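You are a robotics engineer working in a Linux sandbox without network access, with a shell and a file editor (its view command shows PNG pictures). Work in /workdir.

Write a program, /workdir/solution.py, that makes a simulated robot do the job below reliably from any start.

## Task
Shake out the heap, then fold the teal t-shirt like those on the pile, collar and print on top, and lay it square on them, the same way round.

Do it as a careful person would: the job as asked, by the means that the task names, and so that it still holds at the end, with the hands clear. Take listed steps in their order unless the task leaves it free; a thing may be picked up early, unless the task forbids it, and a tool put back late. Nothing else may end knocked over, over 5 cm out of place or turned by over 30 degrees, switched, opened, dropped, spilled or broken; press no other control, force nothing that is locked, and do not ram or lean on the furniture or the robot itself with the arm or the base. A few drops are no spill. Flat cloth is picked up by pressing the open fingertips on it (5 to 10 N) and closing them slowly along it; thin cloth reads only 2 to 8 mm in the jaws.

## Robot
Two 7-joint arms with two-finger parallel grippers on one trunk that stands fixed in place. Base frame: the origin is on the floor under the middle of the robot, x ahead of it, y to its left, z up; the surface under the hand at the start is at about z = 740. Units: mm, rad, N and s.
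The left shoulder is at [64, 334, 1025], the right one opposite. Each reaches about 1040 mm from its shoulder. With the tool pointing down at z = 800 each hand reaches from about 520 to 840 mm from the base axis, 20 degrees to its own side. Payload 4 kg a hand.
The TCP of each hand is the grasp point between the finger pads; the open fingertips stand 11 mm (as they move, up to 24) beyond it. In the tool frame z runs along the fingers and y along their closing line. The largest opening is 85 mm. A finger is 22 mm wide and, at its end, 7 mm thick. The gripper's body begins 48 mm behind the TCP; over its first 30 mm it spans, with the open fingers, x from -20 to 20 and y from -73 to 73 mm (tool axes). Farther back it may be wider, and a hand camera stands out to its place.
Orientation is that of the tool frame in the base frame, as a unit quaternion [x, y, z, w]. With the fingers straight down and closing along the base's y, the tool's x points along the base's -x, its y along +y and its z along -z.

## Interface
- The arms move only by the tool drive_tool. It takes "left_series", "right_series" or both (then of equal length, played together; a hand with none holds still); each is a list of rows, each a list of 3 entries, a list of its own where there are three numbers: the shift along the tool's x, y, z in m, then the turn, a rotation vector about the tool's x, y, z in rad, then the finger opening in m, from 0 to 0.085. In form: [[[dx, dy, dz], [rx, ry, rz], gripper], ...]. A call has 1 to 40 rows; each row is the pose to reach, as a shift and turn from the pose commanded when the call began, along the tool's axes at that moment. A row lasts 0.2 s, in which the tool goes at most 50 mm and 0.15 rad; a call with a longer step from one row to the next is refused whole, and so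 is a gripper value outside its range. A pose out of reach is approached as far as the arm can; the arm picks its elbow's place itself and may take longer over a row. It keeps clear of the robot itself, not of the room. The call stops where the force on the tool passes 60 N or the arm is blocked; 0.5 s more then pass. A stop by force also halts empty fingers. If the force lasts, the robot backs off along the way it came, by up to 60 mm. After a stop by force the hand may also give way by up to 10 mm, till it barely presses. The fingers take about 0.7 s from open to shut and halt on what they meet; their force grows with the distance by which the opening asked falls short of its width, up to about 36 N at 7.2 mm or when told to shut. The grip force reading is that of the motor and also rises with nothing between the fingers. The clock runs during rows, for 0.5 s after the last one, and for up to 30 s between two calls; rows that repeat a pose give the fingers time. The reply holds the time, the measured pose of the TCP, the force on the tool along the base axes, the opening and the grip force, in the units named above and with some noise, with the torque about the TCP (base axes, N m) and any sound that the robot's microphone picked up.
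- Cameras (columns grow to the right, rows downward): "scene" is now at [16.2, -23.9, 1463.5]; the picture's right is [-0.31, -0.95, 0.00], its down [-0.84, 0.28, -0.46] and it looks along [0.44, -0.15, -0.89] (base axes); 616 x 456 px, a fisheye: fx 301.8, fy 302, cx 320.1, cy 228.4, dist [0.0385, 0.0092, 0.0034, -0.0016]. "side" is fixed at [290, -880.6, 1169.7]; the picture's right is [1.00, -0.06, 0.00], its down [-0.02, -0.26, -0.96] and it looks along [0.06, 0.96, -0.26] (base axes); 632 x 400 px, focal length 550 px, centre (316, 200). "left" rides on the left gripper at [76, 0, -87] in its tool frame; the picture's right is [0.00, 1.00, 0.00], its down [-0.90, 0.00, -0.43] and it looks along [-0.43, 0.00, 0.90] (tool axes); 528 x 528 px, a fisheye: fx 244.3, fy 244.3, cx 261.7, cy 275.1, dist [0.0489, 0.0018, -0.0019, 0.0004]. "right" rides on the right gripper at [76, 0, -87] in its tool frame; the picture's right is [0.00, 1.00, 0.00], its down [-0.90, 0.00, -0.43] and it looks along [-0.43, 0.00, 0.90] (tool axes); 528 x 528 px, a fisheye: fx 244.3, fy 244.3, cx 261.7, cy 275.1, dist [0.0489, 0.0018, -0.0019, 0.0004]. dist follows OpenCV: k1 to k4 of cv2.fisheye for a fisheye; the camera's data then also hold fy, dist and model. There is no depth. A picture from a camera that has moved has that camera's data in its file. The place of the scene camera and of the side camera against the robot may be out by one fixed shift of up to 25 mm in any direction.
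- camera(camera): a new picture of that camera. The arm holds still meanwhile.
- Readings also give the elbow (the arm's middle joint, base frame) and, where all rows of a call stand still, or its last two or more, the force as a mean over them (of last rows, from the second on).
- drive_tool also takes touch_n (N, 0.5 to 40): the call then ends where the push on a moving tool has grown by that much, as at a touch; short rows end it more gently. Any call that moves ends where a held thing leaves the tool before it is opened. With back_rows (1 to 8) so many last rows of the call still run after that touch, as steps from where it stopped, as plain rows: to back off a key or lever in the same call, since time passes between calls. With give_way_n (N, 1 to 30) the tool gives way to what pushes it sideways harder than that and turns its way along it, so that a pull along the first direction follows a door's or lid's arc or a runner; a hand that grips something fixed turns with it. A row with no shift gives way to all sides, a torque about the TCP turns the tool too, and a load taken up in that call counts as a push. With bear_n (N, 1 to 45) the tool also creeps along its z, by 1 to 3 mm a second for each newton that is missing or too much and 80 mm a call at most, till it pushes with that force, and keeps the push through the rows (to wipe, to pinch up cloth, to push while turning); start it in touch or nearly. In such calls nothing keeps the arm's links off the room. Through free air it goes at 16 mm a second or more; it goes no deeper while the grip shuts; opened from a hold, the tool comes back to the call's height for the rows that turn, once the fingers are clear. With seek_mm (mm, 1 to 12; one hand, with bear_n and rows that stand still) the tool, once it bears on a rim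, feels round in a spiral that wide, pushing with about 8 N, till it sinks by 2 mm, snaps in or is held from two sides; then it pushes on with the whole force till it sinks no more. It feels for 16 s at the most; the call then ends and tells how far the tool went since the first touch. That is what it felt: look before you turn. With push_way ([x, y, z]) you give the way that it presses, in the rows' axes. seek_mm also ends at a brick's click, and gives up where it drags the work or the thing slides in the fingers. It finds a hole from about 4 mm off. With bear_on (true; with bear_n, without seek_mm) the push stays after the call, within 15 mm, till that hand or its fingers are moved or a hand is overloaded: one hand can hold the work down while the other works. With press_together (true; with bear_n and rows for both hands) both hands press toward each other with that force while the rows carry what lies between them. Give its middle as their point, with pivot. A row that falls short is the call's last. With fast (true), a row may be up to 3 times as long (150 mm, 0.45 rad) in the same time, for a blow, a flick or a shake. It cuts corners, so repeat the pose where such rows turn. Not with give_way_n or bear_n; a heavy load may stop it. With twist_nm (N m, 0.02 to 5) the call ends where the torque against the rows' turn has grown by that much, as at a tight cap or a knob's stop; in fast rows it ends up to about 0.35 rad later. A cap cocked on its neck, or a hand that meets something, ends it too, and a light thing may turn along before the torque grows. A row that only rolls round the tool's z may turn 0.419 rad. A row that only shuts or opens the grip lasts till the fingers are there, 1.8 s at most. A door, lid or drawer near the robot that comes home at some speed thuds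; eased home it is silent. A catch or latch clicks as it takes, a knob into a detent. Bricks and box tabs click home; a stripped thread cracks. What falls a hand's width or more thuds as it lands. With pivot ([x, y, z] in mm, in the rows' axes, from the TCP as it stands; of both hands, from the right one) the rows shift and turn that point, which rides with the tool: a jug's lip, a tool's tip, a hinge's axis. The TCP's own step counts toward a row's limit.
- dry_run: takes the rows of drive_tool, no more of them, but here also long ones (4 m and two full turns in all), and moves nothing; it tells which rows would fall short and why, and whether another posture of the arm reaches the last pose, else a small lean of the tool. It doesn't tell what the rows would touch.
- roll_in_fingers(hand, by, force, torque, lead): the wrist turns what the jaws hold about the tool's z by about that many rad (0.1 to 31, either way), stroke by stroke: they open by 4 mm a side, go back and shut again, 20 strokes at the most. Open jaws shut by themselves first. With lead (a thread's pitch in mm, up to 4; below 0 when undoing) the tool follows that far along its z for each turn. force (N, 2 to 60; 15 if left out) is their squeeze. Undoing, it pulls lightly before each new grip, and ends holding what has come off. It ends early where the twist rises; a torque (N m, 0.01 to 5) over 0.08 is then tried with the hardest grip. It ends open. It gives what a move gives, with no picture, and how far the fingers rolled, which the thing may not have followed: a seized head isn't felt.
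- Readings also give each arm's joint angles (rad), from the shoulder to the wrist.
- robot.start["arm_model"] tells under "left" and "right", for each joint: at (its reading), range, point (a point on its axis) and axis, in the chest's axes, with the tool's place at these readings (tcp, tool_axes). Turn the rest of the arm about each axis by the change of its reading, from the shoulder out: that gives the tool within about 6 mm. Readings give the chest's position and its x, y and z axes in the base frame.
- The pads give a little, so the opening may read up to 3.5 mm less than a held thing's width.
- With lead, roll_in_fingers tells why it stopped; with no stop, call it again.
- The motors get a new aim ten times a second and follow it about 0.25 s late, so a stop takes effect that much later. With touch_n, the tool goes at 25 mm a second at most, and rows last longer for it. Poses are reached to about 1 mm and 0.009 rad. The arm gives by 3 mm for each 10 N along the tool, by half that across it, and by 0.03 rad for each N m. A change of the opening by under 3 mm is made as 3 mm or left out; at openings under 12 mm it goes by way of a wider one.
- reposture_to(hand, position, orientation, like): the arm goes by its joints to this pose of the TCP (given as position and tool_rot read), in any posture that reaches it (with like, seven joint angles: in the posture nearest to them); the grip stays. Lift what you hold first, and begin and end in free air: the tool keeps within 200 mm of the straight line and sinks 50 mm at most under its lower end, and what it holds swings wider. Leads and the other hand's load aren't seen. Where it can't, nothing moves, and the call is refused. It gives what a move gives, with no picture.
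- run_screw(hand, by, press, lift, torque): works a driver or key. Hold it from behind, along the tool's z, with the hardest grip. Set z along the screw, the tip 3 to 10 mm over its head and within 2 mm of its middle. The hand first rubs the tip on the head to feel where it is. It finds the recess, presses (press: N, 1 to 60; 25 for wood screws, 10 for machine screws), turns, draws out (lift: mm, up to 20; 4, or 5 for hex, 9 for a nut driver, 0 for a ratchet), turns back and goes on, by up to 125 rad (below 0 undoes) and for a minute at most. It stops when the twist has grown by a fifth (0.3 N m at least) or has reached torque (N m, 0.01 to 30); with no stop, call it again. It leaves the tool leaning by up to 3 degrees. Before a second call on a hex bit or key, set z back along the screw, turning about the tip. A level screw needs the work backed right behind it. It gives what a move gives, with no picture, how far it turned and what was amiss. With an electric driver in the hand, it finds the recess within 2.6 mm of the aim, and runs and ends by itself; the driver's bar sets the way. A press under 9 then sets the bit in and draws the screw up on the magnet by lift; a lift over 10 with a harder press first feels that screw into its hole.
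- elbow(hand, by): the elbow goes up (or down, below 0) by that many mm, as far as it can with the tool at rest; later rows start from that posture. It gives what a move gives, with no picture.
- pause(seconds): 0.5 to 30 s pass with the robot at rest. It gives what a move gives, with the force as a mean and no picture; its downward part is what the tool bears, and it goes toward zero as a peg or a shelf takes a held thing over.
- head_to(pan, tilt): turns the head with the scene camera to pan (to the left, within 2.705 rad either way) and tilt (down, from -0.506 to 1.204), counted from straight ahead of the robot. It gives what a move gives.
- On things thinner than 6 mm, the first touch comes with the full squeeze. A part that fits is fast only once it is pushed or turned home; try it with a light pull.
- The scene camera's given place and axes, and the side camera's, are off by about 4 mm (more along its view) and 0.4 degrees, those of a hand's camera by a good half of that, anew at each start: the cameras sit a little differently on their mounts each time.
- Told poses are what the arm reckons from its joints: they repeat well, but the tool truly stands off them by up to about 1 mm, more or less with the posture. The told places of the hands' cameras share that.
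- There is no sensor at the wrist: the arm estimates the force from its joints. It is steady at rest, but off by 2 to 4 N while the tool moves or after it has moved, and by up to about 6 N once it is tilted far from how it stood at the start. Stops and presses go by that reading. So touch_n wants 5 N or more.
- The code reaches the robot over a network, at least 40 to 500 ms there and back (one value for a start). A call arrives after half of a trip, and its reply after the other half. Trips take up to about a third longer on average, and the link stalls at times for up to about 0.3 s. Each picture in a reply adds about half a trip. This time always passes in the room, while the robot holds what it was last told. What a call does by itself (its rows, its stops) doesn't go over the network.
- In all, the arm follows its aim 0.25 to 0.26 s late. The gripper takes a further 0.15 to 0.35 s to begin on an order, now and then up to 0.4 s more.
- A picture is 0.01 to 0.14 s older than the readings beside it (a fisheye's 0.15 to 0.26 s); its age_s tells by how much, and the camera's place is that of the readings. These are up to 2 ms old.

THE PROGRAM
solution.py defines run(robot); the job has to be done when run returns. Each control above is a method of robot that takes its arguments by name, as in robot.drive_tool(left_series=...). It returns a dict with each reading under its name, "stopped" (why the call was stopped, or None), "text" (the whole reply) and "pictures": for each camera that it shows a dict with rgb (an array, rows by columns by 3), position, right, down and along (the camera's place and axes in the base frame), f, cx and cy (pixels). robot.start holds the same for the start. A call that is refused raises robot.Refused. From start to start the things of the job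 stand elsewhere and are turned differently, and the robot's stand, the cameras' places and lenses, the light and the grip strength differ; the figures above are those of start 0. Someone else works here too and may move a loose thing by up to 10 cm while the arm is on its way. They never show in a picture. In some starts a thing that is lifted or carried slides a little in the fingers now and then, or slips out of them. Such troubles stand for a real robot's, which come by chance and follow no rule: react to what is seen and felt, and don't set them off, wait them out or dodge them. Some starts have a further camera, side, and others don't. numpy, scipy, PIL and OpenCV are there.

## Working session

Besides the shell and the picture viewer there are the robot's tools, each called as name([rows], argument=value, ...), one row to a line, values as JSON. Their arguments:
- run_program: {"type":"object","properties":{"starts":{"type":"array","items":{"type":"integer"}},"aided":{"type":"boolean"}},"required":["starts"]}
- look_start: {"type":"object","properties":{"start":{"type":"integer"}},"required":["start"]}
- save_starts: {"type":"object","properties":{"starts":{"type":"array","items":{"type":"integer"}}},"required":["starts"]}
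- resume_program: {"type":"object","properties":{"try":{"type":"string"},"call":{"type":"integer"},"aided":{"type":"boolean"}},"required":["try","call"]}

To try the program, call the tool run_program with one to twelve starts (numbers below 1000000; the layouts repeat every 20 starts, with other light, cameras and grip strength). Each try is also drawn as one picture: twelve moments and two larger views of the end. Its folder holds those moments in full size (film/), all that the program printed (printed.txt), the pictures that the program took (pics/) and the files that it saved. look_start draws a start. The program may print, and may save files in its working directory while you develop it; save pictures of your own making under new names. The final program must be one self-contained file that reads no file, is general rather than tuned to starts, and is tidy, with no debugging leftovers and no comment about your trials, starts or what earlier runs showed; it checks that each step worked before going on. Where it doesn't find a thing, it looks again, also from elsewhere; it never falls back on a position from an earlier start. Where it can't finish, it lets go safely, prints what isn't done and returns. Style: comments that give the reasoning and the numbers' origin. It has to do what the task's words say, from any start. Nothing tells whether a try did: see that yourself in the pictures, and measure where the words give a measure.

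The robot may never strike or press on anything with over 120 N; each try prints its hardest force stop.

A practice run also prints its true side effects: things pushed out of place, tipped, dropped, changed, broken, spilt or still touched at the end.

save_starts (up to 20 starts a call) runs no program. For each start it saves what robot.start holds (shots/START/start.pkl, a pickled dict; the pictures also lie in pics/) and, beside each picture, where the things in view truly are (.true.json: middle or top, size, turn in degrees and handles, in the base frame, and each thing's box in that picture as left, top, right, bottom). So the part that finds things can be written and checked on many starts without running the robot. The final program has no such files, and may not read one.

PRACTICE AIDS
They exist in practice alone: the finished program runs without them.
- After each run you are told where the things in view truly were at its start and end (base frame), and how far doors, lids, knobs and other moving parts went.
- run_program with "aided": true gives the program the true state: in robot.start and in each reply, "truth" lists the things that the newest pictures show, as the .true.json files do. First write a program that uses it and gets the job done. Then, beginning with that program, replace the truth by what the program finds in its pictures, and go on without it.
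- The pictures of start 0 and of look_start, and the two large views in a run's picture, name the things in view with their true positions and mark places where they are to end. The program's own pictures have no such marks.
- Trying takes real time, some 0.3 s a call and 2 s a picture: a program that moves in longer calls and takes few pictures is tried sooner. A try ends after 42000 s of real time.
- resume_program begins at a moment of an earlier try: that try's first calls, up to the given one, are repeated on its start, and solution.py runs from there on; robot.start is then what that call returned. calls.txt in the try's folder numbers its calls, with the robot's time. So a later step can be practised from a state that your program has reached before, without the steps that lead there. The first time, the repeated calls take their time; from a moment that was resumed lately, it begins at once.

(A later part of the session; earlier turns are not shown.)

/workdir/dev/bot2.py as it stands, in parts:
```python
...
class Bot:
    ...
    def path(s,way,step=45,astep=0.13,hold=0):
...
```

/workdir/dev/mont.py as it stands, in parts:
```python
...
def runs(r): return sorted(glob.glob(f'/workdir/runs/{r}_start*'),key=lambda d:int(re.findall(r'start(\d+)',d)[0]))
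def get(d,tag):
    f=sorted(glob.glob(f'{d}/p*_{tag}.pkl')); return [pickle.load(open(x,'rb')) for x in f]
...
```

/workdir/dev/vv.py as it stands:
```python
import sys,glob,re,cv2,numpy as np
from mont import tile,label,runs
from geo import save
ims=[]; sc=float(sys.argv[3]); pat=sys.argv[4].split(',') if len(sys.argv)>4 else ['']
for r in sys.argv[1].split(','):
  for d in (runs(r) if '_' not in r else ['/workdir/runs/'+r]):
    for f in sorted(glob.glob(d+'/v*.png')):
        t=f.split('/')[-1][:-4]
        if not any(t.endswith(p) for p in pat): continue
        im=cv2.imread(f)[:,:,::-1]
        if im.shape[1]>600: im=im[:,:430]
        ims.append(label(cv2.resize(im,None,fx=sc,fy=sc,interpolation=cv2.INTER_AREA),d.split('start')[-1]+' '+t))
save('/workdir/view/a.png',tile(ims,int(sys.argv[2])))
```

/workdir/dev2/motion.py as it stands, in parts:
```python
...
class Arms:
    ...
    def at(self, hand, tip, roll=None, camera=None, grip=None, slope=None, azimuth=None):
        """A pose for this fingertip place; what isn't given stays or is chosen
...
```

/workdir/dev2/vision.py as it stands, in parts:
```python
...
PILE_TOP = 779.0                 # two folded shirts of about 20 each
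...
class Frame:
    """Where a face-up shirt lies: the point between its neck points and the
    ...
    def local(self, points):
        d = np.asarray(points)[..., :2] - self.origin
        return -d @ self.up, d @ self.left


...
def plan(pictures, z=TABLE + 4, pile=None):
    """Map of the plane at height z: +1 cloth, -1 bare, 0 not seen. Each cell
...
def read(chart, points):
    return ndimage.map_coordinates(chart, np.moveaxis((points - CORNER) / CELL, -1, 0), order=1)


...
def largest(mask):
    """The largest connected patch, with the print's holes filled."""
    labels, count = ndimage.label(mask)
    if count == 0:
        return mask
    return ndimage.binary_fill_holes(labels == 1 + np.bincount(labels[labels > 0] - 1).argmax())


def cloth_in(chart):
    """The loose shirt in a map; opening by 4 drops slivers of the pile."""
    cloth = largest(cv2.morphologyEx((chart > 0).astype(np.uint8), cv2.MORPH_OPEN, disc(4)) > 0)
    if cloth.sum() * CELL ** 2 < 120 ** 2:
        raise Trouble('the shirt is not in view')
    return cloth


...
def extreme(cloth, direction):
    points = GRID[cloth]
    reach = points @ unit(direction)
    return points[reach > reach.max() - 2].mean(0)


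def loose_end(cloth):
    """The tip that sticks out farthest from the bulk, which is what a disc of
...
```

View /workdir/view/b.png

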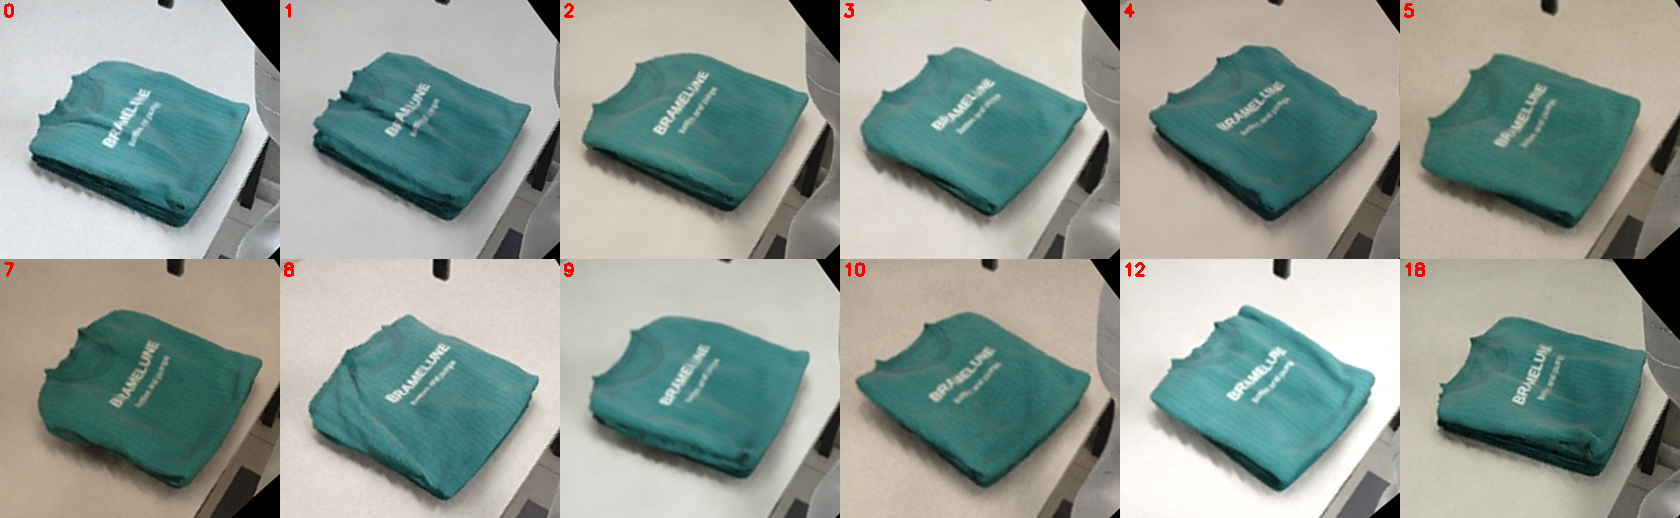

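View /workdir/view/a.png

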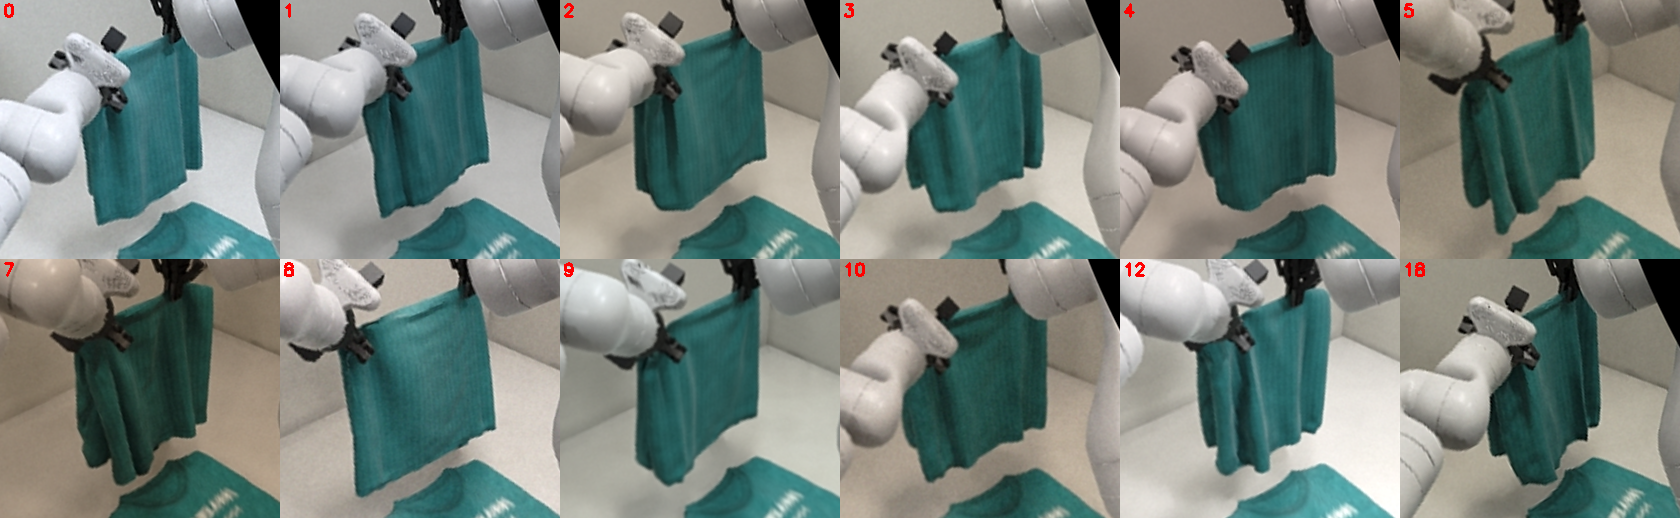

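```bash
cd /workdir/runs; for n in 0 1 2 4 12; do echo == $n; awk '/ stack/{f=1} f' 010_start$n/log.txt | grep -E "^#.*drive stack|   st" | sed -E 's/\[[0-9]+s [0-9.]+\] //; s/\.[0-9]+//g' | tail -18 | paste - - | cut -c1-260 | sed -E 's/ +/ /g' | head -7; done
```

```text
== 0
 st {"left": [430, 420, 1060, 13, 90, 0, 30], "right": [329, -609, 1090, -45, 90, -45, 85]}	#91 drive stack (9) | l [559, 85, 815] F[0, -1, 0] o60 | r [551, -96, 818] F[1, 1, 0] o60 
 st {"left": [559, 73, 795, -92, 62, 0, 60], "right": [551, -96, 795, 25, 90, 118, 60]}	#92 drive stack/pinch (2) | l [560, 83, 765] F[-1, -0, 10] o60 | r [552, -95, 762] F[1, 0, 7] o60 
 st {"left": [559, 73, 739, -92, 62, 0, 60], "right": [551, -96, 735, 25, 90, 118, 60]}	#93 drive stack/pinch (4) | l [562, 84, 770] F[0, -1, 9] o6 | r [552, -95, 768] F[0, -0, 11] o7 
 st {"left": [559, 73, 744, -92, 62, 0, 0], "right": [551, -96, 740, 25, 90, 118, 0]}	#94 drive stack (15) | l [752, 79, 1148] F[-1, -1, 0] o6 | r [741, -113, 1150] F[1, 0, -3] o6 
 st {"left": [759, 67, 1130, -55, 54, 37, 0], "right": [750, -109, 1130, 17, 64, 110, 0]}	#96 drive stack (32) | l [581, -501, 1164] F[0, -5, 1] o5 | r [588, -694, 1181] F[1, 1, 0] o6 
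 st {"left": [593, -521, 1160, -57, 11, 31, 0], "right": [594, -699, 1160, -34, 71, 55, 0]}	#98 drive stack (17) | l [242, -511, 818] F[2, -1, 3] o5 | r [243, -700, 820] F[2, -0, 0] o6 
 st {"left": [241, -523, 797, -89, 59, 0, 0], "right": [242, -701, 797, -63, 90, 25, 0]}	#99 drive stack/release (4) | l [241, -511, 817] F[-0, -1, 1] o35 | r [242, -700, 819] F[2, -0, 0] o36 
== 1
#91 drive stack (9) | l [535, 77, 815] F[0, -0, -1] o60 | r [537, -73, 818] F[-0, 0, -0] o60 	 st {"left": [535, 66, 795, -89, 62, 0, 60], "right": [537, -73, 795, 28, 90, 117, 60]}
#92 drive stack/pinch (2) | l [537, 77, 764] F[0, 0, 7] o60 | r [538, -73, 763] F[0, -0, 7] o60 	 st {"left": [535, 66, 739, -89, 62, 0, 60], "right": [537, -73, 735, 28, 90, 117, 60]}
#93 drive stack/pinch (4) | l [538, 77, 770] F[-0, 0, 9] o7 | r [538, -72, 768] F[-1, -0, 9] o7 	 st {"left": [535, 66, 744, -89, 62, 0, 0], "right": [537, -73, 740, 28, 90, 117, 0]}
#94 drive stack (15) | l [728, 83, 1149] F[-2, -0, -0] o6 | r [727, -79, 1151] F[-0, -1, -0] o7 	 st {"left": [735, 72, 1130, -55, 58, 33, 0], "right": [737, -75, 1130, 20, 64, 110, 0]}
#96 drive stack (31) | l [591, -473, 1166] F[-1, -2, 1] o5 | r [596, -637, 1183] F[0, -0, -1] o7 	 st {"left": [603, -491, 1160, -56, 17, 34, 0], "right": [600, -639, 1160, -29, 75, 61, 0]}
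#98 drive stack (17) | l [252, -473, 819] F[-0, -0, 1] o5 | r [249, -632, 820] F[1, 0, 0] o7 	 st {"left": [251, -484, 797, -88, 62, 2, 0], "right": [248, -632, 797, -58, 90, 33, 0]}
#99 drive stack/release (4) | l [251, -472, 818] F[-0, -1, 0] o36 | r [248, -632, 820] F[0, -0, -0] o35 	 st {"left": [251, -484, 797, -88, 62, 2, 36], "right": [248, -632, 797, -58, 90, 33, 36]}
== 2
 st {"left": [430, 420, 1060, 13, 90, 0, 30], "right": [333, -599, 1090, -44, 90, -44, 85]}	#91 drive stack (9) | l [534, 103, 815] F[1, -1, 0] o60 | r [538, -107, 818] F[-0, 0, -1] o60 
 st {"left": [534, 92, 795, -88, 62, 0, 60], "right": [539, -106, 795, 24, 90, 113, 60]}	#92 drive stack/pinch (2) | l [535, 103, 763] F[0, 0, 8] o61 | r [540, -106, 762] F[-1, 0, 8] o60 
 st {"left": [534, 92, 739, -88, 62, 0, 60], "right": [539, -106, 735, 24, 90, 113, 60]}	#93 drive stack/pinch (4) | l [536, 103, 769] F[2, -0, 6] o7 | r [540, -106, 768] F[-0, -0, 8] o10 
 st {"left": [534, 92, 744, -88, 62, 0, 0], "right": [539, -106, 740, 24, 90, 113, 0]}	#94 drive stack (15) | l [727, 111, 1149] F[0, 0, -0] o7 | r [729, -108, 1151] F[-1, 1, -2] o7 
 st {"left": [733, 102, 1130, -53, 61, 34, 0], "right": [739, -105, 1130, 18, 65, 106, 0]}	#96 drive stack (31) | l [588, -472, 1167] F[1, 0, 0] o7 | r [593, -694, 1181] F[-1, 0, -2] o7 
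 st {"left": [599, -490, 1160, -56, 18, 33, 0], "right": [599, -698, 1160, -34, 71, 55, 0]}	#98 drive stack (17) | l [248, -480, 818] F[4, -1, 4] o7 | r [247, -699, 820] F[1, 1, -0] o7 
 st {"left": [247, -491, 797, -88, 62, 1, 0], "right": [247, -699, 797, -63, 90, 26, 0]}	#99 drive stack/release (4) | l [247, -480, 817] F[0, -0, 0] o36 | r [248, -699, 819] F[0, -0, -1] o36 
== 4
#91 drive stack (9) | l [542, 86, 815] F[-0, 0, 0] o75 | r [538, -94, 818] F[2, -1, -0] o75 	 st {"left": [542, 75, 795, -90, 62, 0, 75], "right": [539, -94, 795, 26, 90, 117, 75]}
#92 drive stack/pinch (2) | l [543, 86, 761] F[-1, -1, 11] o76 | r [540, -94, 755] F[0, 0, 5] o83 	 st {"left": [542, 75, 735, -90, 62, 0, 75], "right": [539, -94, 730, 26, 90, 117, 75]}
#93 drive stack/pinch (4) | l [543, 86, 770] F[-1, 1, 9] o7 | r [540, -94, 768] F[-0, -0, 6] o7 	 st {"left": [542, 75, 744, -90, 62, 0, 0], "right": [539, -94, 740, 26, 90, 117, 0]}
#94 drive stack (15) | l [734, 86, 1149] F[0, 0, -0] o7 | r [729, -105, 1149] F[0, 1, -1] o6 	 st {"left": [742, 76, 1130, -55, 58, 35, 0], "right": [739, -101, 1130, 18, 65, 109, 0]}
#96 drive stack (31) | l [624, -487, 1155] F[-0, -0, 0] o6 | r [598, -677, 1174] F[-0, 2, -1] o6 	 st {"left": [636, -505, 1152, -55, 8, 44, 0], "right": [605, -681, 1152, -32, 72, 67, 0]}
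#98 drive stack (16) | l [296, -434, 819] F[2, -0, 3] o7 | r [265, -620, 820] F[1, 0, -2] o6 	 st {"left": [297, -444, 797, -84, 62, 16, 0], "right": [266, -620, 797, -54, 90, 45, 0]}
#99 drive stack/release (4) | l [296, -433, 818] F[0, -0, 0] o36 | r [265, -620, 819] F[1, -0, -1] o35 	 st {"left": [297, -444, 797, -84, 62, 16, 36], "right": [266, -620, 797, -54, 90, 45, 36]}
== 12
#91 drive stack (9) | l [532, 49, 815] F[-1, 0, -1] o60 | r [533, -86, 818] F[-0, -0, 1] o60 	 st {"left": [532, 37, 795, -89, 62, 0, 60], "right": [533, -86, 795, 27, 90, 117, 60]}
#92 drive stack/pinch (2) | l [533, 48, 762] F[-1, 0, 4] o60 | r [534, -85, 762] F[1, 1, 10] o60 	 st {"left": [532, 37, 739, -89, 62, 0, 60], "right": [533, -86, 735, 27, 90, 117, 60]}
#93 drive stack/pinch (4) | l [533, 48, 767] F[-0, 0, 4] o5 | r [534, -86, 768] F[-2, -0, 11] o7 	 st {"left": [532, 37, 744, -89, 62, 0, 0], "right": [533, -86, 740, 27, 90, 117, 0]}
#94 drive stack (14) | l [627, 47, 1150] F[-1, 0, -1] o4 | r [628, -87, 1153] F[0, -0, -0] o6 	 st {"left": [632, 38, 1130, -61, 62, 27, 0], "right": [633, -85, 1130, 23, 79, 112, 0]}
#96 drive stack (25) | l [599, -410, 1170] F[-2, 2, -3] o4 | r [600, -549, 1182] F[1, -1, -0] o6 	 st {"left": [611, -426, 1160, -53, 28, 39, 0], "right": [604, -550, 1160, -22, 80, 71, 0]}
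#98 drive stack (17) | l [259, -394, 818] F[0, 1, 0] o4 | r [252, -529, 820] F[-0, -1, 1] o6 	 st {"left": [260, -405, 797, -86, 62, 7, 0], "right": [253, -529, 797, -45, 90, 47, 0]}
#99 drive stack/release (4) | l [259, -394, 817] F[-1, 1, -1] o36 | r [252, -529, 820] F[-1, -1, 1] o35 	 st {"left": [260, -405, 797, -86, 62, 7, 36], "right": [253, -529, 797, -45, 90, 47, 36]}
```

```bash
cd /workdir/dev; cat > hang.py <<'E'
import sys,re,json,numpy as np
from mont import runs
np.set_printoptions(precision=0,suppress=True,linewidth=220)
for d in runs(sys.argv[1]):
    st=None; out=[]
    for L in open(d+'/log.txt'):
        if L.startswith('variant'): v=L.strip()
        if L.startswith('   st'): st=json.loads(L[6:])
        if L.startswith('PILE'): pl=L.strip()
        m=re.match(r'#\d+ pic scene stack (\[\[.*\]\]) (\[.*\])',L)
        if m:
            C=np.array(json.loads(m[1])+[json.loads(m[2])]); a,b=np.array(st['left'][:3]),np.array(st['right'][:3]); o=(a+b)/2; s=(a-b)/np.linalg.norm(a-b); u=np.array([s[1],-s[0],0])
            Q=np.c_[(C-o)@u,(C-o)@s,C[:,2]-o[2]]; out.append(' '.join('(%d %d %d)'%tuple(q) for q in Q))
    print(v, pl[pl.find('true'):]); [print('   ',o) for o in out]
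E
python3 hang.py 010; grep -h "LAY A" /workdir/runs/010_start{0,1,2,3,4,5,7,8,9,10,12,18}/log.txt | cut -c1-170
```

```text
variant 0 (170, 20, 8, 85, 60, 200, 4) true centre at [180.2   1.1] 0.7
    (0 92 -310) (-2 -59 -303) (-23 -36 -249) (-14 25 -238) (28 -1 -331)
    (-21 58 -303) (-9 -118 -304) (-26 -54 -258) (-24 18 -226) (23 0 -318)
variant 1 (200, 20, 8, 70, 60, 200, 4) true centre at [178.2   1.8] 0.2
    (2 93 -309) (-6 -60 -291) (5 0 -248) (-18 5 -236) (32 10 -333)
    (-11 50 -307) (-12 -102 -289) (-8 -12 -255) (-31 -6 -224) (41 9 -321)
variant 2 (170, 28, 8, 100, 60, 200, 4) true centre at [177.8  -2.8] -0.1
    (-7 124 -295) (-19 -69 -290) (-8 -30 -236) (-16 53 -247) (24 -9 -330)
    (-9 64 -288) (-3 -126 -292) (-12 -56 -246) (-28 40 -231) (12 -10 -322)
variant 3 (200, 28, 8, 85, 44, 200, 4) true centre at [181.6  -0.2] 0.4
    (-8 104 -301) (-13 -96 -294) (0 -56 -243) (2 44 -257) (24 -17 -335)
    (-19 51 -301) (-14 -137 -289) (-9 -63 -248) (-17 44 -257) (8 -24 -332)
variant 4 (170, 20, 22, 85, 75, 200, 4) true centre at [180.7  -0.8] 0.2
    (-17 80 -286) (-14 -78 -304) (2 -18 -235) (-1 56 -232) (19 -3 -325)
    (-34 44 -279) (-22 -118 -302) (7 -33 -240) (-18 46 -220) (0 1 -312)
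variant 5 (200, 20, 22, 85, 60, 0, 4) true centre at [183.8  -0.3] 0.4
    (-6 129 -315) (-9 -90 -292) (-4 -42 -240) (7 66 -250) (26 -9 -323)
    (0 97 -320) (-18 -102 -292) (-12 -47 -241) (-11 70 -248) (0 -14 -321)
variant 7 (170, 28, 22, 70, 75, 280, 4) true centre at [174.8   1. ] 0.3
    (-7 111 -299) (-22 -55 -293) (-3 -45 -254) (15 77 -244) (8 -1 -335)
    (-15 98 -306) (-29 -93 -289) (-16 -73 -256) (6 64 -249) (-21 -4 -330)
variant 8 (200, 28, 22, 119, 70, 200, 8) true centre at [182.6  -1.1] -0.4
    (-21 146 -309) (9 -100 -309) (-22 -62 -245) (4 38 -232) (32 -53 -331)
    (-30 139 -305) (-14 -136 -312) (-34 -78 -253) (0 46 -229) (11 -61 -331)
variant 9 (185, 24, 15, 100, 75, 100, 8) true centre at [180.  -2.] 0.4
    (-2 109 -294) (-8 -91 -293) (7 -4 -224) (0 49 -245) (26 -6 -327)
    (1 65 -291) (12 -137 -289) (17 -37 -236) (10 32 -236) (47 -15 -320)
variant 10 (185, 14, 35, 85, 60, 280, 8) true centre at [180.7   2.3] -0.2
    (-14 116 -312) (-24 -80 -291) (-13 -46 -246) (-24 45 -233) (8 -2 -334)
    (14 92 -314) (-1 -114 -290) (-5 -64 -255) (-18 44 -229) (12 0 -328)
variant 12 (185, 24, 35, 62, 60, 100, 0) true centre at [181.7   1.3] 0.4
    (-3 124 -297) (-18 -56 -299) (-14 -10 -248) (-10 58 -240) (5 -9 -327)
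    (33 84 -308) (14 -73 -300) (0 -20 -251) (-27 35 -237) (12 -8 -323)
variant 18 (230, 24, 15, 75, 60, 100, 8) true centre at [184.9   1.1] -0.1
    (8 106 -307) (-27 -64 -286) (-13 -31 -235) (-4 44 -232) (27 -4 -324)
    (-4 38 -310) (-26 -100 -287) (-26 -53 -239) (-32 44 -228) (1 -18 -317)
LAY A [ 918.9 -154.9] -1.4 0.5 0.77 l [227. 311. 249. 247. 247. 249.] r [229. 259. 229. 229. 229. 229.] end [671. 667. 665.]
LAY A [ 905.4 -112.2] 0.4 0.53 0.72 l [211. 281. 245. 243. 241. 241.] r [237. 273. 231. 233. 233. 233.] end [661. 661. 661.]
LAY A [ 910.2 -122.4] 0.6 0.48 0.82 l [209. 287. 243. 239. 241. 239.] r [237. 297. 231. 231. 233. 233.] end [665. 667. 667.]
LAY A [ 906.  -110.3] 3.3 0.31 0.85 l [221. 283. 255. 259. 261. 253.] r [217. 279. 225. 223. 223. 229.] end [659. 665. 667.]
LAY A [ 918.2 -105.7] 0.7 0.42 0.88 l [221. 289. 251. 249. 249. 251.] r [233. 315. 233. 235. 235. 233.] end [673. 671. 673.]
LAY A [ 910.1 -131.4] -3.1 0.48 0.92 l [227. 307. 241. 241. 243. 241.] r [227. 273. 219. 231. 237. 231.] end [663. 659. 651.]
LAY A [900.5 -78.1] 4.2 0.27 0.69 l [197. 265. 241. 245. 245. 229.] r [229. 285. 223. 221. 221. 221.] end [655. 661. 671.]
LAY A [ 917.7 -136. ] -1.2 0.41 0.93 l [229. 309. 253. 255. 257. 259.] r [229. 261. 229. 225. 223. 223.] end [667. 667. 665.]
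LAY A [ 929.4 -132.9] -0.2 0.48 0.93 l [227. 305. 251. 253. 253. 251.] r [231. 261. 231. 231. 229. 223.] end [675. 677. 677.]
LAY A [ 912.9 -110.4] 1.3 0.42 0.8 l [211. 297. 249. 249. 251. 249.] r [225. 283. 227. 227. 227. 235.] end [663. 659. 655.]
LAY A [902.9 -87.1] 1.1 0.35 0.9 l [217. 295. 249. 245. 245. 241.] r [227. 277. 231. 233. 225. 217.] end [661. 663. 663.]
LAY A [ 905.4 -128.4] 0.0 0.42 0.79 l [209. 279. 243. 241. 245. 243.] r [241. 277. 231. 231. 231. 233.] end [655. 657. 655.]
```

```bash
cd /workdir/dev2; cat t2.py; cat > t3.py <<'E'
import sys,re,glob,pickle,json; sys.path.insert(0,'/workdir/dev')
from mont import *
exec(open('vision.py').read()+open('motion.py').read()+open('job.py').read())
np.set_printoptions(precision=0,suppress=True,linewidth=220)
for d in runs(sys.argv[1]):
    log=open(d+'/log.txt').read(); P=get(d,'right_fold_sides')
    m=re.findall(r'PILE \[(.*?)\] (\S+)',log)[0]; pile=Frame([float(v) for v in m[0].split()],float(m[1]))
    out=[]
    for i,m in enumerate(re.findall(r'LAY (\w) \[(.*?)\] (\S+)',log)[:3]):
        f=Frame([float(v) for v in m[1].split()],float(m[2])); ch=plan([g[3] for g in P[2*i:2*i+2]],pile=pile)
        t,s=np.meshgrid(np.arange(90,260,1.),np.arange(-110,111,1.),indexing='ij'); k=read(ch,f.at(t,s))<0.3
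        T=P[2*i+1][4]
        lo,hi=np.percentile(s[k],[2,98]); tn,sn=f.local(np.array(T['neck'],float))
        out.append(f"{m[0]} n{k.sum():5d} s {(lo+hi)/2:4.0f} w {hi-lo:3.0f} t {np.percentile(t[k],10):3.0f} neck {tn:3.0f} {sn:3.0f} hem {f.local(np.array(T['own_corners'][:2],float))[1]}")
    print(d[-7:],' | '.join(out))
E
python3 t3.py 010; cd ../dev; python3 vv.py 010_start0,010_start3,010_start10 3 1 _A
```

```text
from t1 import *
def local_view(pic,f,z,res=1.0,T=(-50,430),S=(-200,200)):
    t,s=np.meshgrid(np.arange(*T,res),np.arange(S[1],S[0],-res),indexing='ij'); P=np.dstack([f.at(t,s),np.full(t.shape,z)]); uv=project(pic,P)
    im=cv2.remap(pic['rgb'],uv[...,0],uv[...,1],cv2.INTER_CUBIC); return im,(lambda t,s:(int(round((S[1]-s)/res)),int(round((t-T[0])/res))))
def dots(im,px,poly,col=(255,0,0)):
    for t,s in rim(poly,7)[0]: cv2.circle(im,px(t,s),0,col,-1)
    return im
if __name__=='__main__':
  ims=[]
  for n in (12,7,5):
    d=pickle.load(open(f'/workdir/shots/{n}/start.pkl','rb')); tp=truthpile(json.load(open(f'/workdir/shots/{n}/pics/000_scene.true.json'))['things']); p=d['pictures']['right']
    im,px=local_view(p,tp,772); ims.append(label(dots(im,px,outline(143,143,372)),f'{n} cam {np.round(tp.local(p["position"]))}'))
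  g=get('/workdir/runs/007_start2','right_final')[0]; tp=truthpile(json.load(open(f'/workdir/shots/2/pics/000_scene.true.json'))['things'])
  im,px=local_view(g[3],tp,792); ims.append(dots(im,px,outline(143,143,372)))
  save('/workdir/view/a.png',tile(ims,4))
_start0 A n 5899 s    4 w 169 t 159 neck  22   5 hem [ 236. -221.] | B n 6007 s    2 w 175 t 163 neck  26  -2 hem [  77. -222.] | C n 5850 s    4 w 171 t 161 neck  25   0 hem [ 80. -61.]
_start1 A n 5629 s    6 w 170 t 162 neck  23   5 hem [ 242. -227.] | B n 5575 s    2 w 171 t 162 neck  24   5 hem [  75. -235.] | C n 5550 s   -6 w 169 t 162 neck  25   4 hem [ 68. -83.]
_start2 A n 5353 s   -0 w 167 t 160 neck  22  -0 hem [ 244. -235.] | B n 5403 s    1 w 170 t 158 neck  21  -2 hem [  86. -230.] | C n 5315 s   -8 w 167 t 160 neck  24  -3 hem [ 84. -71.]
_start3 A n 5759 s    2 w 169 t 164 neck  26  -2 hem [ 241. -225.] | B n 5872 s    4 w 177 t 164 neck  29  -4 hem [  82. -216.] | C n 5750 s    2 w 174 t 163 neck  28   5 hem [  77. -100.]
_start4 A n 5650 s    6 w 171 t 162 neck  27   2 hem [ 249. -223.] | B n 5754 s    8 w 176 t 163 neck  27   1 hem [  95. -224.] | C n 5873 s    1 w 180 t 161 neck  27  -0 hem [ 87. -91.]
_start5 A n 5864 s   -3 w 174 t 157 neck  29   1 hem [ 241. -215.] | B n 5816 s    2 w 174 t 161 neck  30  -4 hem [  87. -211.] | C n 5670 s    0 w 173 t 161 neck  31   4 hem [ 74. -97.]
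_start7 A n 4853 s   -2 w 157 t 159 neck  12   4 hem [ 231. -207.] | B n 4988 s   -2 w 164 t 164 neck  17   6 hem [  92. -217.] | C n 4990 s   -2 w 165 t 166 neck  21   3 hem [105. -65.]
_start8 A n 5879 s    4 w 173 t 161 neck  27  -2 hem [ 257. -206.] | B n 5831 s    4 w 175 t 164 neck  26  -6 hem [  65. -214.] | C n 5945 s    2 w 176 t 167 neck  26   1 hem [ 71. -62.]
_start9 A n 5598 s    9 w 172 t 159 neck  23   2 hem [ 264. -220.] | B n 5459 s    6 w 172 t 161 neck  27   2 hem [  64. -225.] | C n 5467 s    3 w 174 t 158 neck  26   2 hem [ 84. -77.]
start10 A n 5858 s   -0 w 171 t 161 neck  23   3 hem [ 246. -206.] | B n 5923 s   -2 w 174 t 160 neck  28   3 hem [  97. -212.] | C n 5997 s   -0 w 177 t 160 neck  26   6 hem [ 105. -103.]
start12 A n 5843 s    3 w 170 t 164 neck  29   4 hem [ 230. -230.] | B n 5789 s    2 w 174 t 164 neck  30   3 hem [  92. -238.] | C n 5792 s   -4 w 173 t 165 neck  30   7 hem [108. -53.]
start18 A n 5647 s   -2 w 169 t 164 neck  27   0 hem [ 241. -215.] | B n 5792 s    2 w 176 t 164 neck  29  -2 hem [  65. -207.] | C n 5771 s   -3 w 174 t 165 neck  30   4 hem [ 66. -97.]
```

View /workdir/view/a.png

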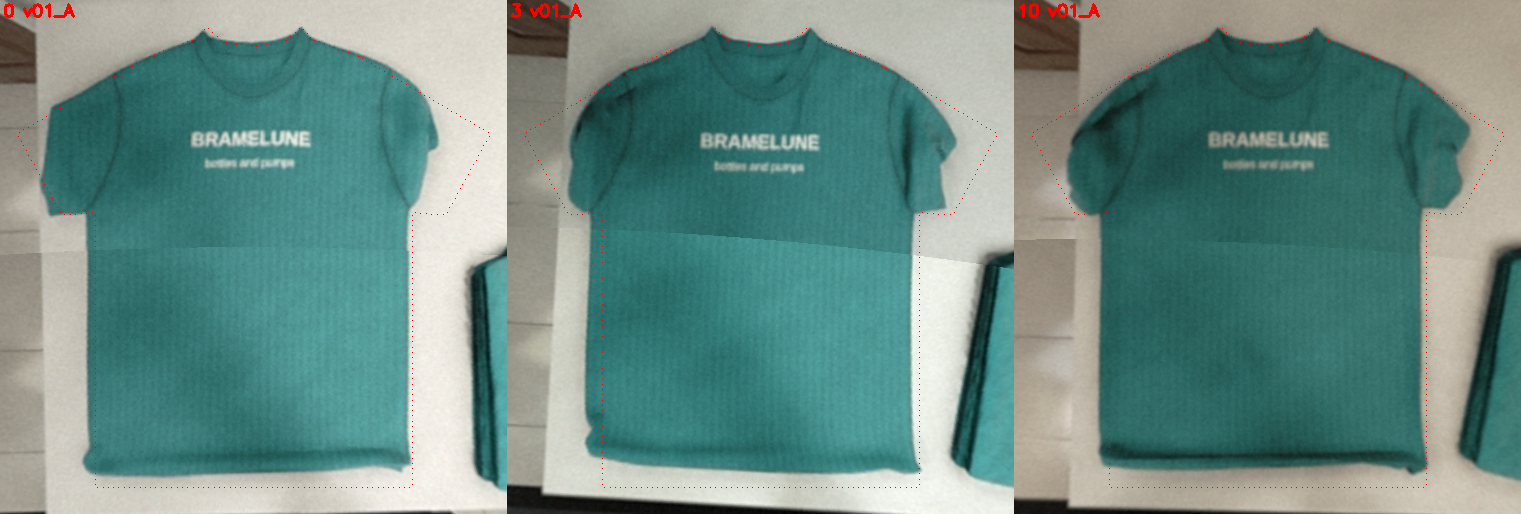

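```bash
cd /workdir/dev2; grep -h STOP /workdir/runs/0{09,10}*/log.txt | cut -c1-400; cat > t4.py <<'E'
import sys,re,glob,pickle,json; sys.path.insert(0,'/workdir/dev')
from mont import *
exec(open('vision.py').read()+open('motion.py').read()+open('job.py').read())
np.set_printoptions(precision=0,suppress=True,linewidth=220)
for d in runs('009')+runs('010'):
    log=open(d+'/log.txt').read()
    m=re.findall(r'PILE \[(.*?)\] (\S+)',log); pile=Frame([float(v) for v in m[0][0].split()],float(m[0][1]))
    P=get(d,'right_take_end'); a=loose_end(cloth_in(plan([P[1][3]],750,pile))); b=loose_end(cloth_in(plan([P[0][3],P[1][3]],750,pile)))
    st=json.loads(re.findall(r'take_lowest \(\d+\).*\n.*\n   st (.*)',log)[-1]); span=1780-st['left'][2]
    g=get(d,'left_take_sleeve')[0]; tip=extreme(cloth_in(plan([g[3]],pile=pile)),[-1,0.25])
    out=f'{d[-11:]} lobe {a-b} span {span:.0f} trail {tip}'
    F=get(d,'right_final')
    if F:
        pile=Frame([float(v) for v in m[-1][0].split()],float(m[-1][1])); ch=plan([F[0][3]],PILE_TOP+14)
        t,s=np.meshgrid(np.arange(-80,450,2.),np.arange(-240,241,2.),indexing='ij'); v=read(ch,pile.at(t,s)); c=largest(v>0)
        k=(v<0.3)&(t>90)&(t<270)&(abs(s)<115); lo,hi=np.percentile(s[k],[2,98])
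        out+=f' | t {t[c].min():.0f} {t[c].max():.0f} s {s[c].max():.0f} {s[c].min():.0f} print t {np.percentile(t[k],10):.0f} s {(lo+hi)/2:.0f} w {hi-lo:.0f}'
    print(out)
E
python3 t4.py; sed -n 1,200p ../dev/mock.py | head -70
```

```text
#98 [3563s 241.3] drive stack (17) | l [233.0, -393.3, 815.0] F[-1.3, -0.9, -0.7] o0.0 | r [254.9, -620.5, 819.2] F[2.7, -0.7, 2.9] o5.8 STOP stopped in row 17 (left hand): the held thing left the tool; the commanded pose is now the measured one
/009_start0 lobe [-1. -1.] span 740 trail [540.  -2.] | t -4 364 s 172 -170 print t 150 s -7 w 174
/009_start1 lobe [-1. -1.] span 742 trail [534. -18.] | t -2 364 s 170 -174 print t 154 s 6 w 172
/009_start2 lobe [-0. -1.] span 742 trail [518. -20.] | t -4 360 s 172 -172 print t 148 s -5 w 159
/009_start3 lobe [-1.  1.] span 672 trail [465.  52.] | t -6 358 s 174 -186 print t 156 s 2 w 168
/009_start4 lobe [-1. -0.] span 749 trail [540.  -6.] | t -10 358 s 164 -166 print t 142 s -12 w 172
/009_start5 lobe [ 3. -2.] span 748 trail [540. -12.]
/009_start7 lobe [-2.  1.] span 739 trail [502. -26.] | t -24 358 s 176 -148 print t 130 s 6 w 176
/009_start8 lobe [-0.  0.] span 687 trail [447.  24.]
/009_start9 lobe [ 0. -2.] span 739 trail [548. -12.] | t -2 362 s 168 -180 print t 156 s -1 w 174
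009_start10 lobe [-2.  1.] span 686 trail [447.  40.] | t 2 360 s 214 -160 print t 156 s -1 w 174
009_start12 lobe [-2. -0.] span 739 trail [539.   7.] | t -2 360 s 170 -162 print t 152 s -15 w 130
009_start18 lobe [ 0. -1.] span 741 trail [542.   4.] | t -16 354 s 174 -176 print t 142 s -4 w 172
/010_start0 lobe [-2. -0.] span 740 trail [544.   2.] | t -2 364 s 148 -158 print t 154 s -4 w 164
/010_start1 lobe [-0. -0.] span 740 trail [538. -14.] | t 2 372 s 142 -154 print t 158 s -2 w 144
/010_start2 lobe [-2.  1.] span 732 trail [541. -12.] | t 8 374 s 158 -158 print t 154 s -13 w 174
/010_start3 lobe [-1.  0.] span 684 trail [461.  50.] | t 4 370 s 168 -176 print t 158 s -13 w 174
/010_start4 lobe [-1. -0.] span 748 trail [529.  -6.] | t 0 368 s 150 -170 print t 156 s -3 w 174
/010_start5 lobe [ 0. -1.] span 747 trail [541.   1.] | t 4 370 s 164 -156 print t 158 s -7 w 174
/010_start7 lobe [ 0. -1.] span 735 trail [535.  -9.] | t -4 380 s 178 -162 print t 154 s -5 w 162
/010_start8 lobe [-0.  0.] span 682 trail [441.  30.] | t 6 360 s 162 -172 print t 158 s -23 w 174
/010_start9 lobe [ 1. -2.] span 744 trail [533.  -5.] | t 0 370 s 160 -170 print t 154 s -4 w 173
010_start10 lobe [-2.  1.] span 682 trail [447.  50.] | t -4 366 s 168 -160 print t 154 s -1 w 174
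010_start12 lobe [-2. -0.] span 739 trail [540.   9.] | t 2 364 s 170 -152 print t 162 s -10 w 164
010_start18 lobe [-0. -1.] span 742 trail [540.  -2.] | t 6 364 s 150 -156 print t 160 s -9 w 170
"""kinematic stand-in for the robot: checks row limits, reach and joint ranges; no cloth"""
import numpy as np, pickle, sys, os, importlib.util
from scipy.spatial.transform import Rotation as Rot
sys.path.insert(0,'/workdir/dev')
from kin import Arm
H=('left','right')
def segdist(a,b,c,d):
    t=np.linspace(0,1,12)[:,None]; P=a+(b-a)*t; Q=c+(d-c)*t
    return np.linalg.norm(P[:,None]-Q[None],axis=2).min()
class Mock:
    verbose=False
    class Refused(Exception): pass
    def __init__(s,n=0,pic=None,truth=None):
        s.start=pickle.load(open(f'/workdir/shots/{n}/start.pkl','rb')); s.arm={h:Arm(s.start,h) for h in H}
        s.q={h:np.array(s.start[h+'_joint angles']) for h in H}; s.c={h:s.arm[h].fk(s.q[h])[:2] for h in H}; s.g={h:85. for h in H}; s.t=0; s.n=0; s.pic=pic; s.truth=truth
        if truth: s.start['truth']=truth(s)
    def rep(s,**k):
        s.n+=1; r=dict(clock=s.t,stopped=None,text='',pictures={})
        for h in H:
            p,R,_,_=s.arm[h].fk(s.q[h]); r.update({h+'_position':p.round(1).tolist(),h+'_tool_rot':Rot.from_matrix(R).as_quat().tolist(),h+'_ft_force':[0,0,0],h+'_opening':max(s.g[h],3.5),h+'_joint angles':s.q[h].round(2).tolist(),h+'_gripper_force':0})
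        if s.truth: r['truth']=s.truth(s)
        r.update(k); return r
    def segs(s,h):
        p,R,P,A=s.arm[h].fk(s.q[h]); w=p-309.5*R[:,2]
        return [(P[1]*[1,1,0]+[0,0,740],P[1],55),(P[1],P[3],50),(P[3],w,48),(w,p-60*R[:,2],45),(p-60*R[:,2],p+20*R[:,2],20),(p-100*R[:,2],p-100*R[:,2]+80*R[:,0],30)]
    def clear(s):
        A,B=s.segs('left'),s.segs('right'); M=(np.array([0,0,740.]),np.array([0,0,1480.]),40)
        d=min(segdist(a[0],a[1],b[0],b[1])-a[2]-b[2] for a in A for b in B)
        return d,min(segdist(a[0],a[1],M[0],M[1])-a[2]-M[2] for a in A+B)
    def drive_tool(s,left_series=None,right_series=None,fast=False,**k):
        S={h:r for h,r in(('left',left_series),('right',right_series)) if r}; n=len(next(iter(S.values()))); assert n<=40
        c0=dict(s.c); worst=0; dq=0; cl=(999,999); lim=0
        for i in range(n):
            for h,r in S.items():
                p=c0[h][0]+c0[h][1]@np.array(r[i][0])*1000; R=c0[h][1]@Rot.from_rotvec(r[i][1]).as_matrix(); f=3 if fast else 1
                st=np.linalg.norm(p-s.c[h][0]); an=np.linalg.norm(Rot.from_matrix(s.c[h][1].T@R).as_rotvec())
                if st>50*f+1e-6 or an>0.15*f+1e-6: print('!! STEP',s.n+1,h,i,st,an)
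                q,e,ea=s.arm[h].ik(p,R,s.q[h],it=25); worst=max(worst,e,ea*300); dq=max(dq,abs(q-s.q[h]).max()); s.q[h]=q; s.c[h]=(p,R); s.g[h]=r[i][2]*1000
            cl=np.minimum(cl,s.clear())
        s.t+=0.2*n+0.8
        if worst>2 or dq>0.6 or min(cl)<35: print([f.name for f in __import__("traceback").extract_stack() if "solution" in f.filename and f.name not in ("call","play","move","run","work")][:4],f'call {s.n+1}: err {worst:.0f} dq {dq:.2f} clear {cl.round()}',*[s.q[h].round(1) for h in H])
        if s.verbose: print(s.n+1,*[s.q[h].round(1) for h in H],cl.round())
        if worst>40: raise SystemExit('kinematics failed')
        return s.rep()
    def reposture_to(s,hand,position,orientation,like=None):
        R=Rot.from_quat(orientation).as_matrix(); s.q[hand],e,_=s.arm[hand].ik(np.array(position),R,like); s.c[hand]=(np.array(position,float),R); s.t+=8
        if e>2: print('!! rep',e)
        return s.rep()
    def head_to(s,pan,tilt): s.t+=1.5; return s.rep()
    def pause(s,seconds): s.t+=seconds; return s.rep()
    def camera(s,camera):
        s.t+=0.4; return s.rep(pictures={camera:s.pic(s,camera) if s.pic else s.start['pictures'][camera]})
def load(path='/workdir/solution.py'):
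    os.makedirs('/tmp/mock',exist_ok=True); os.chdir('/tmp/mock')
    sp=importlib.util.spec_from_file_location('sol',path); m=importlib.util.module_from_spec(sp); sp.loader.exec_module(m); return m
```

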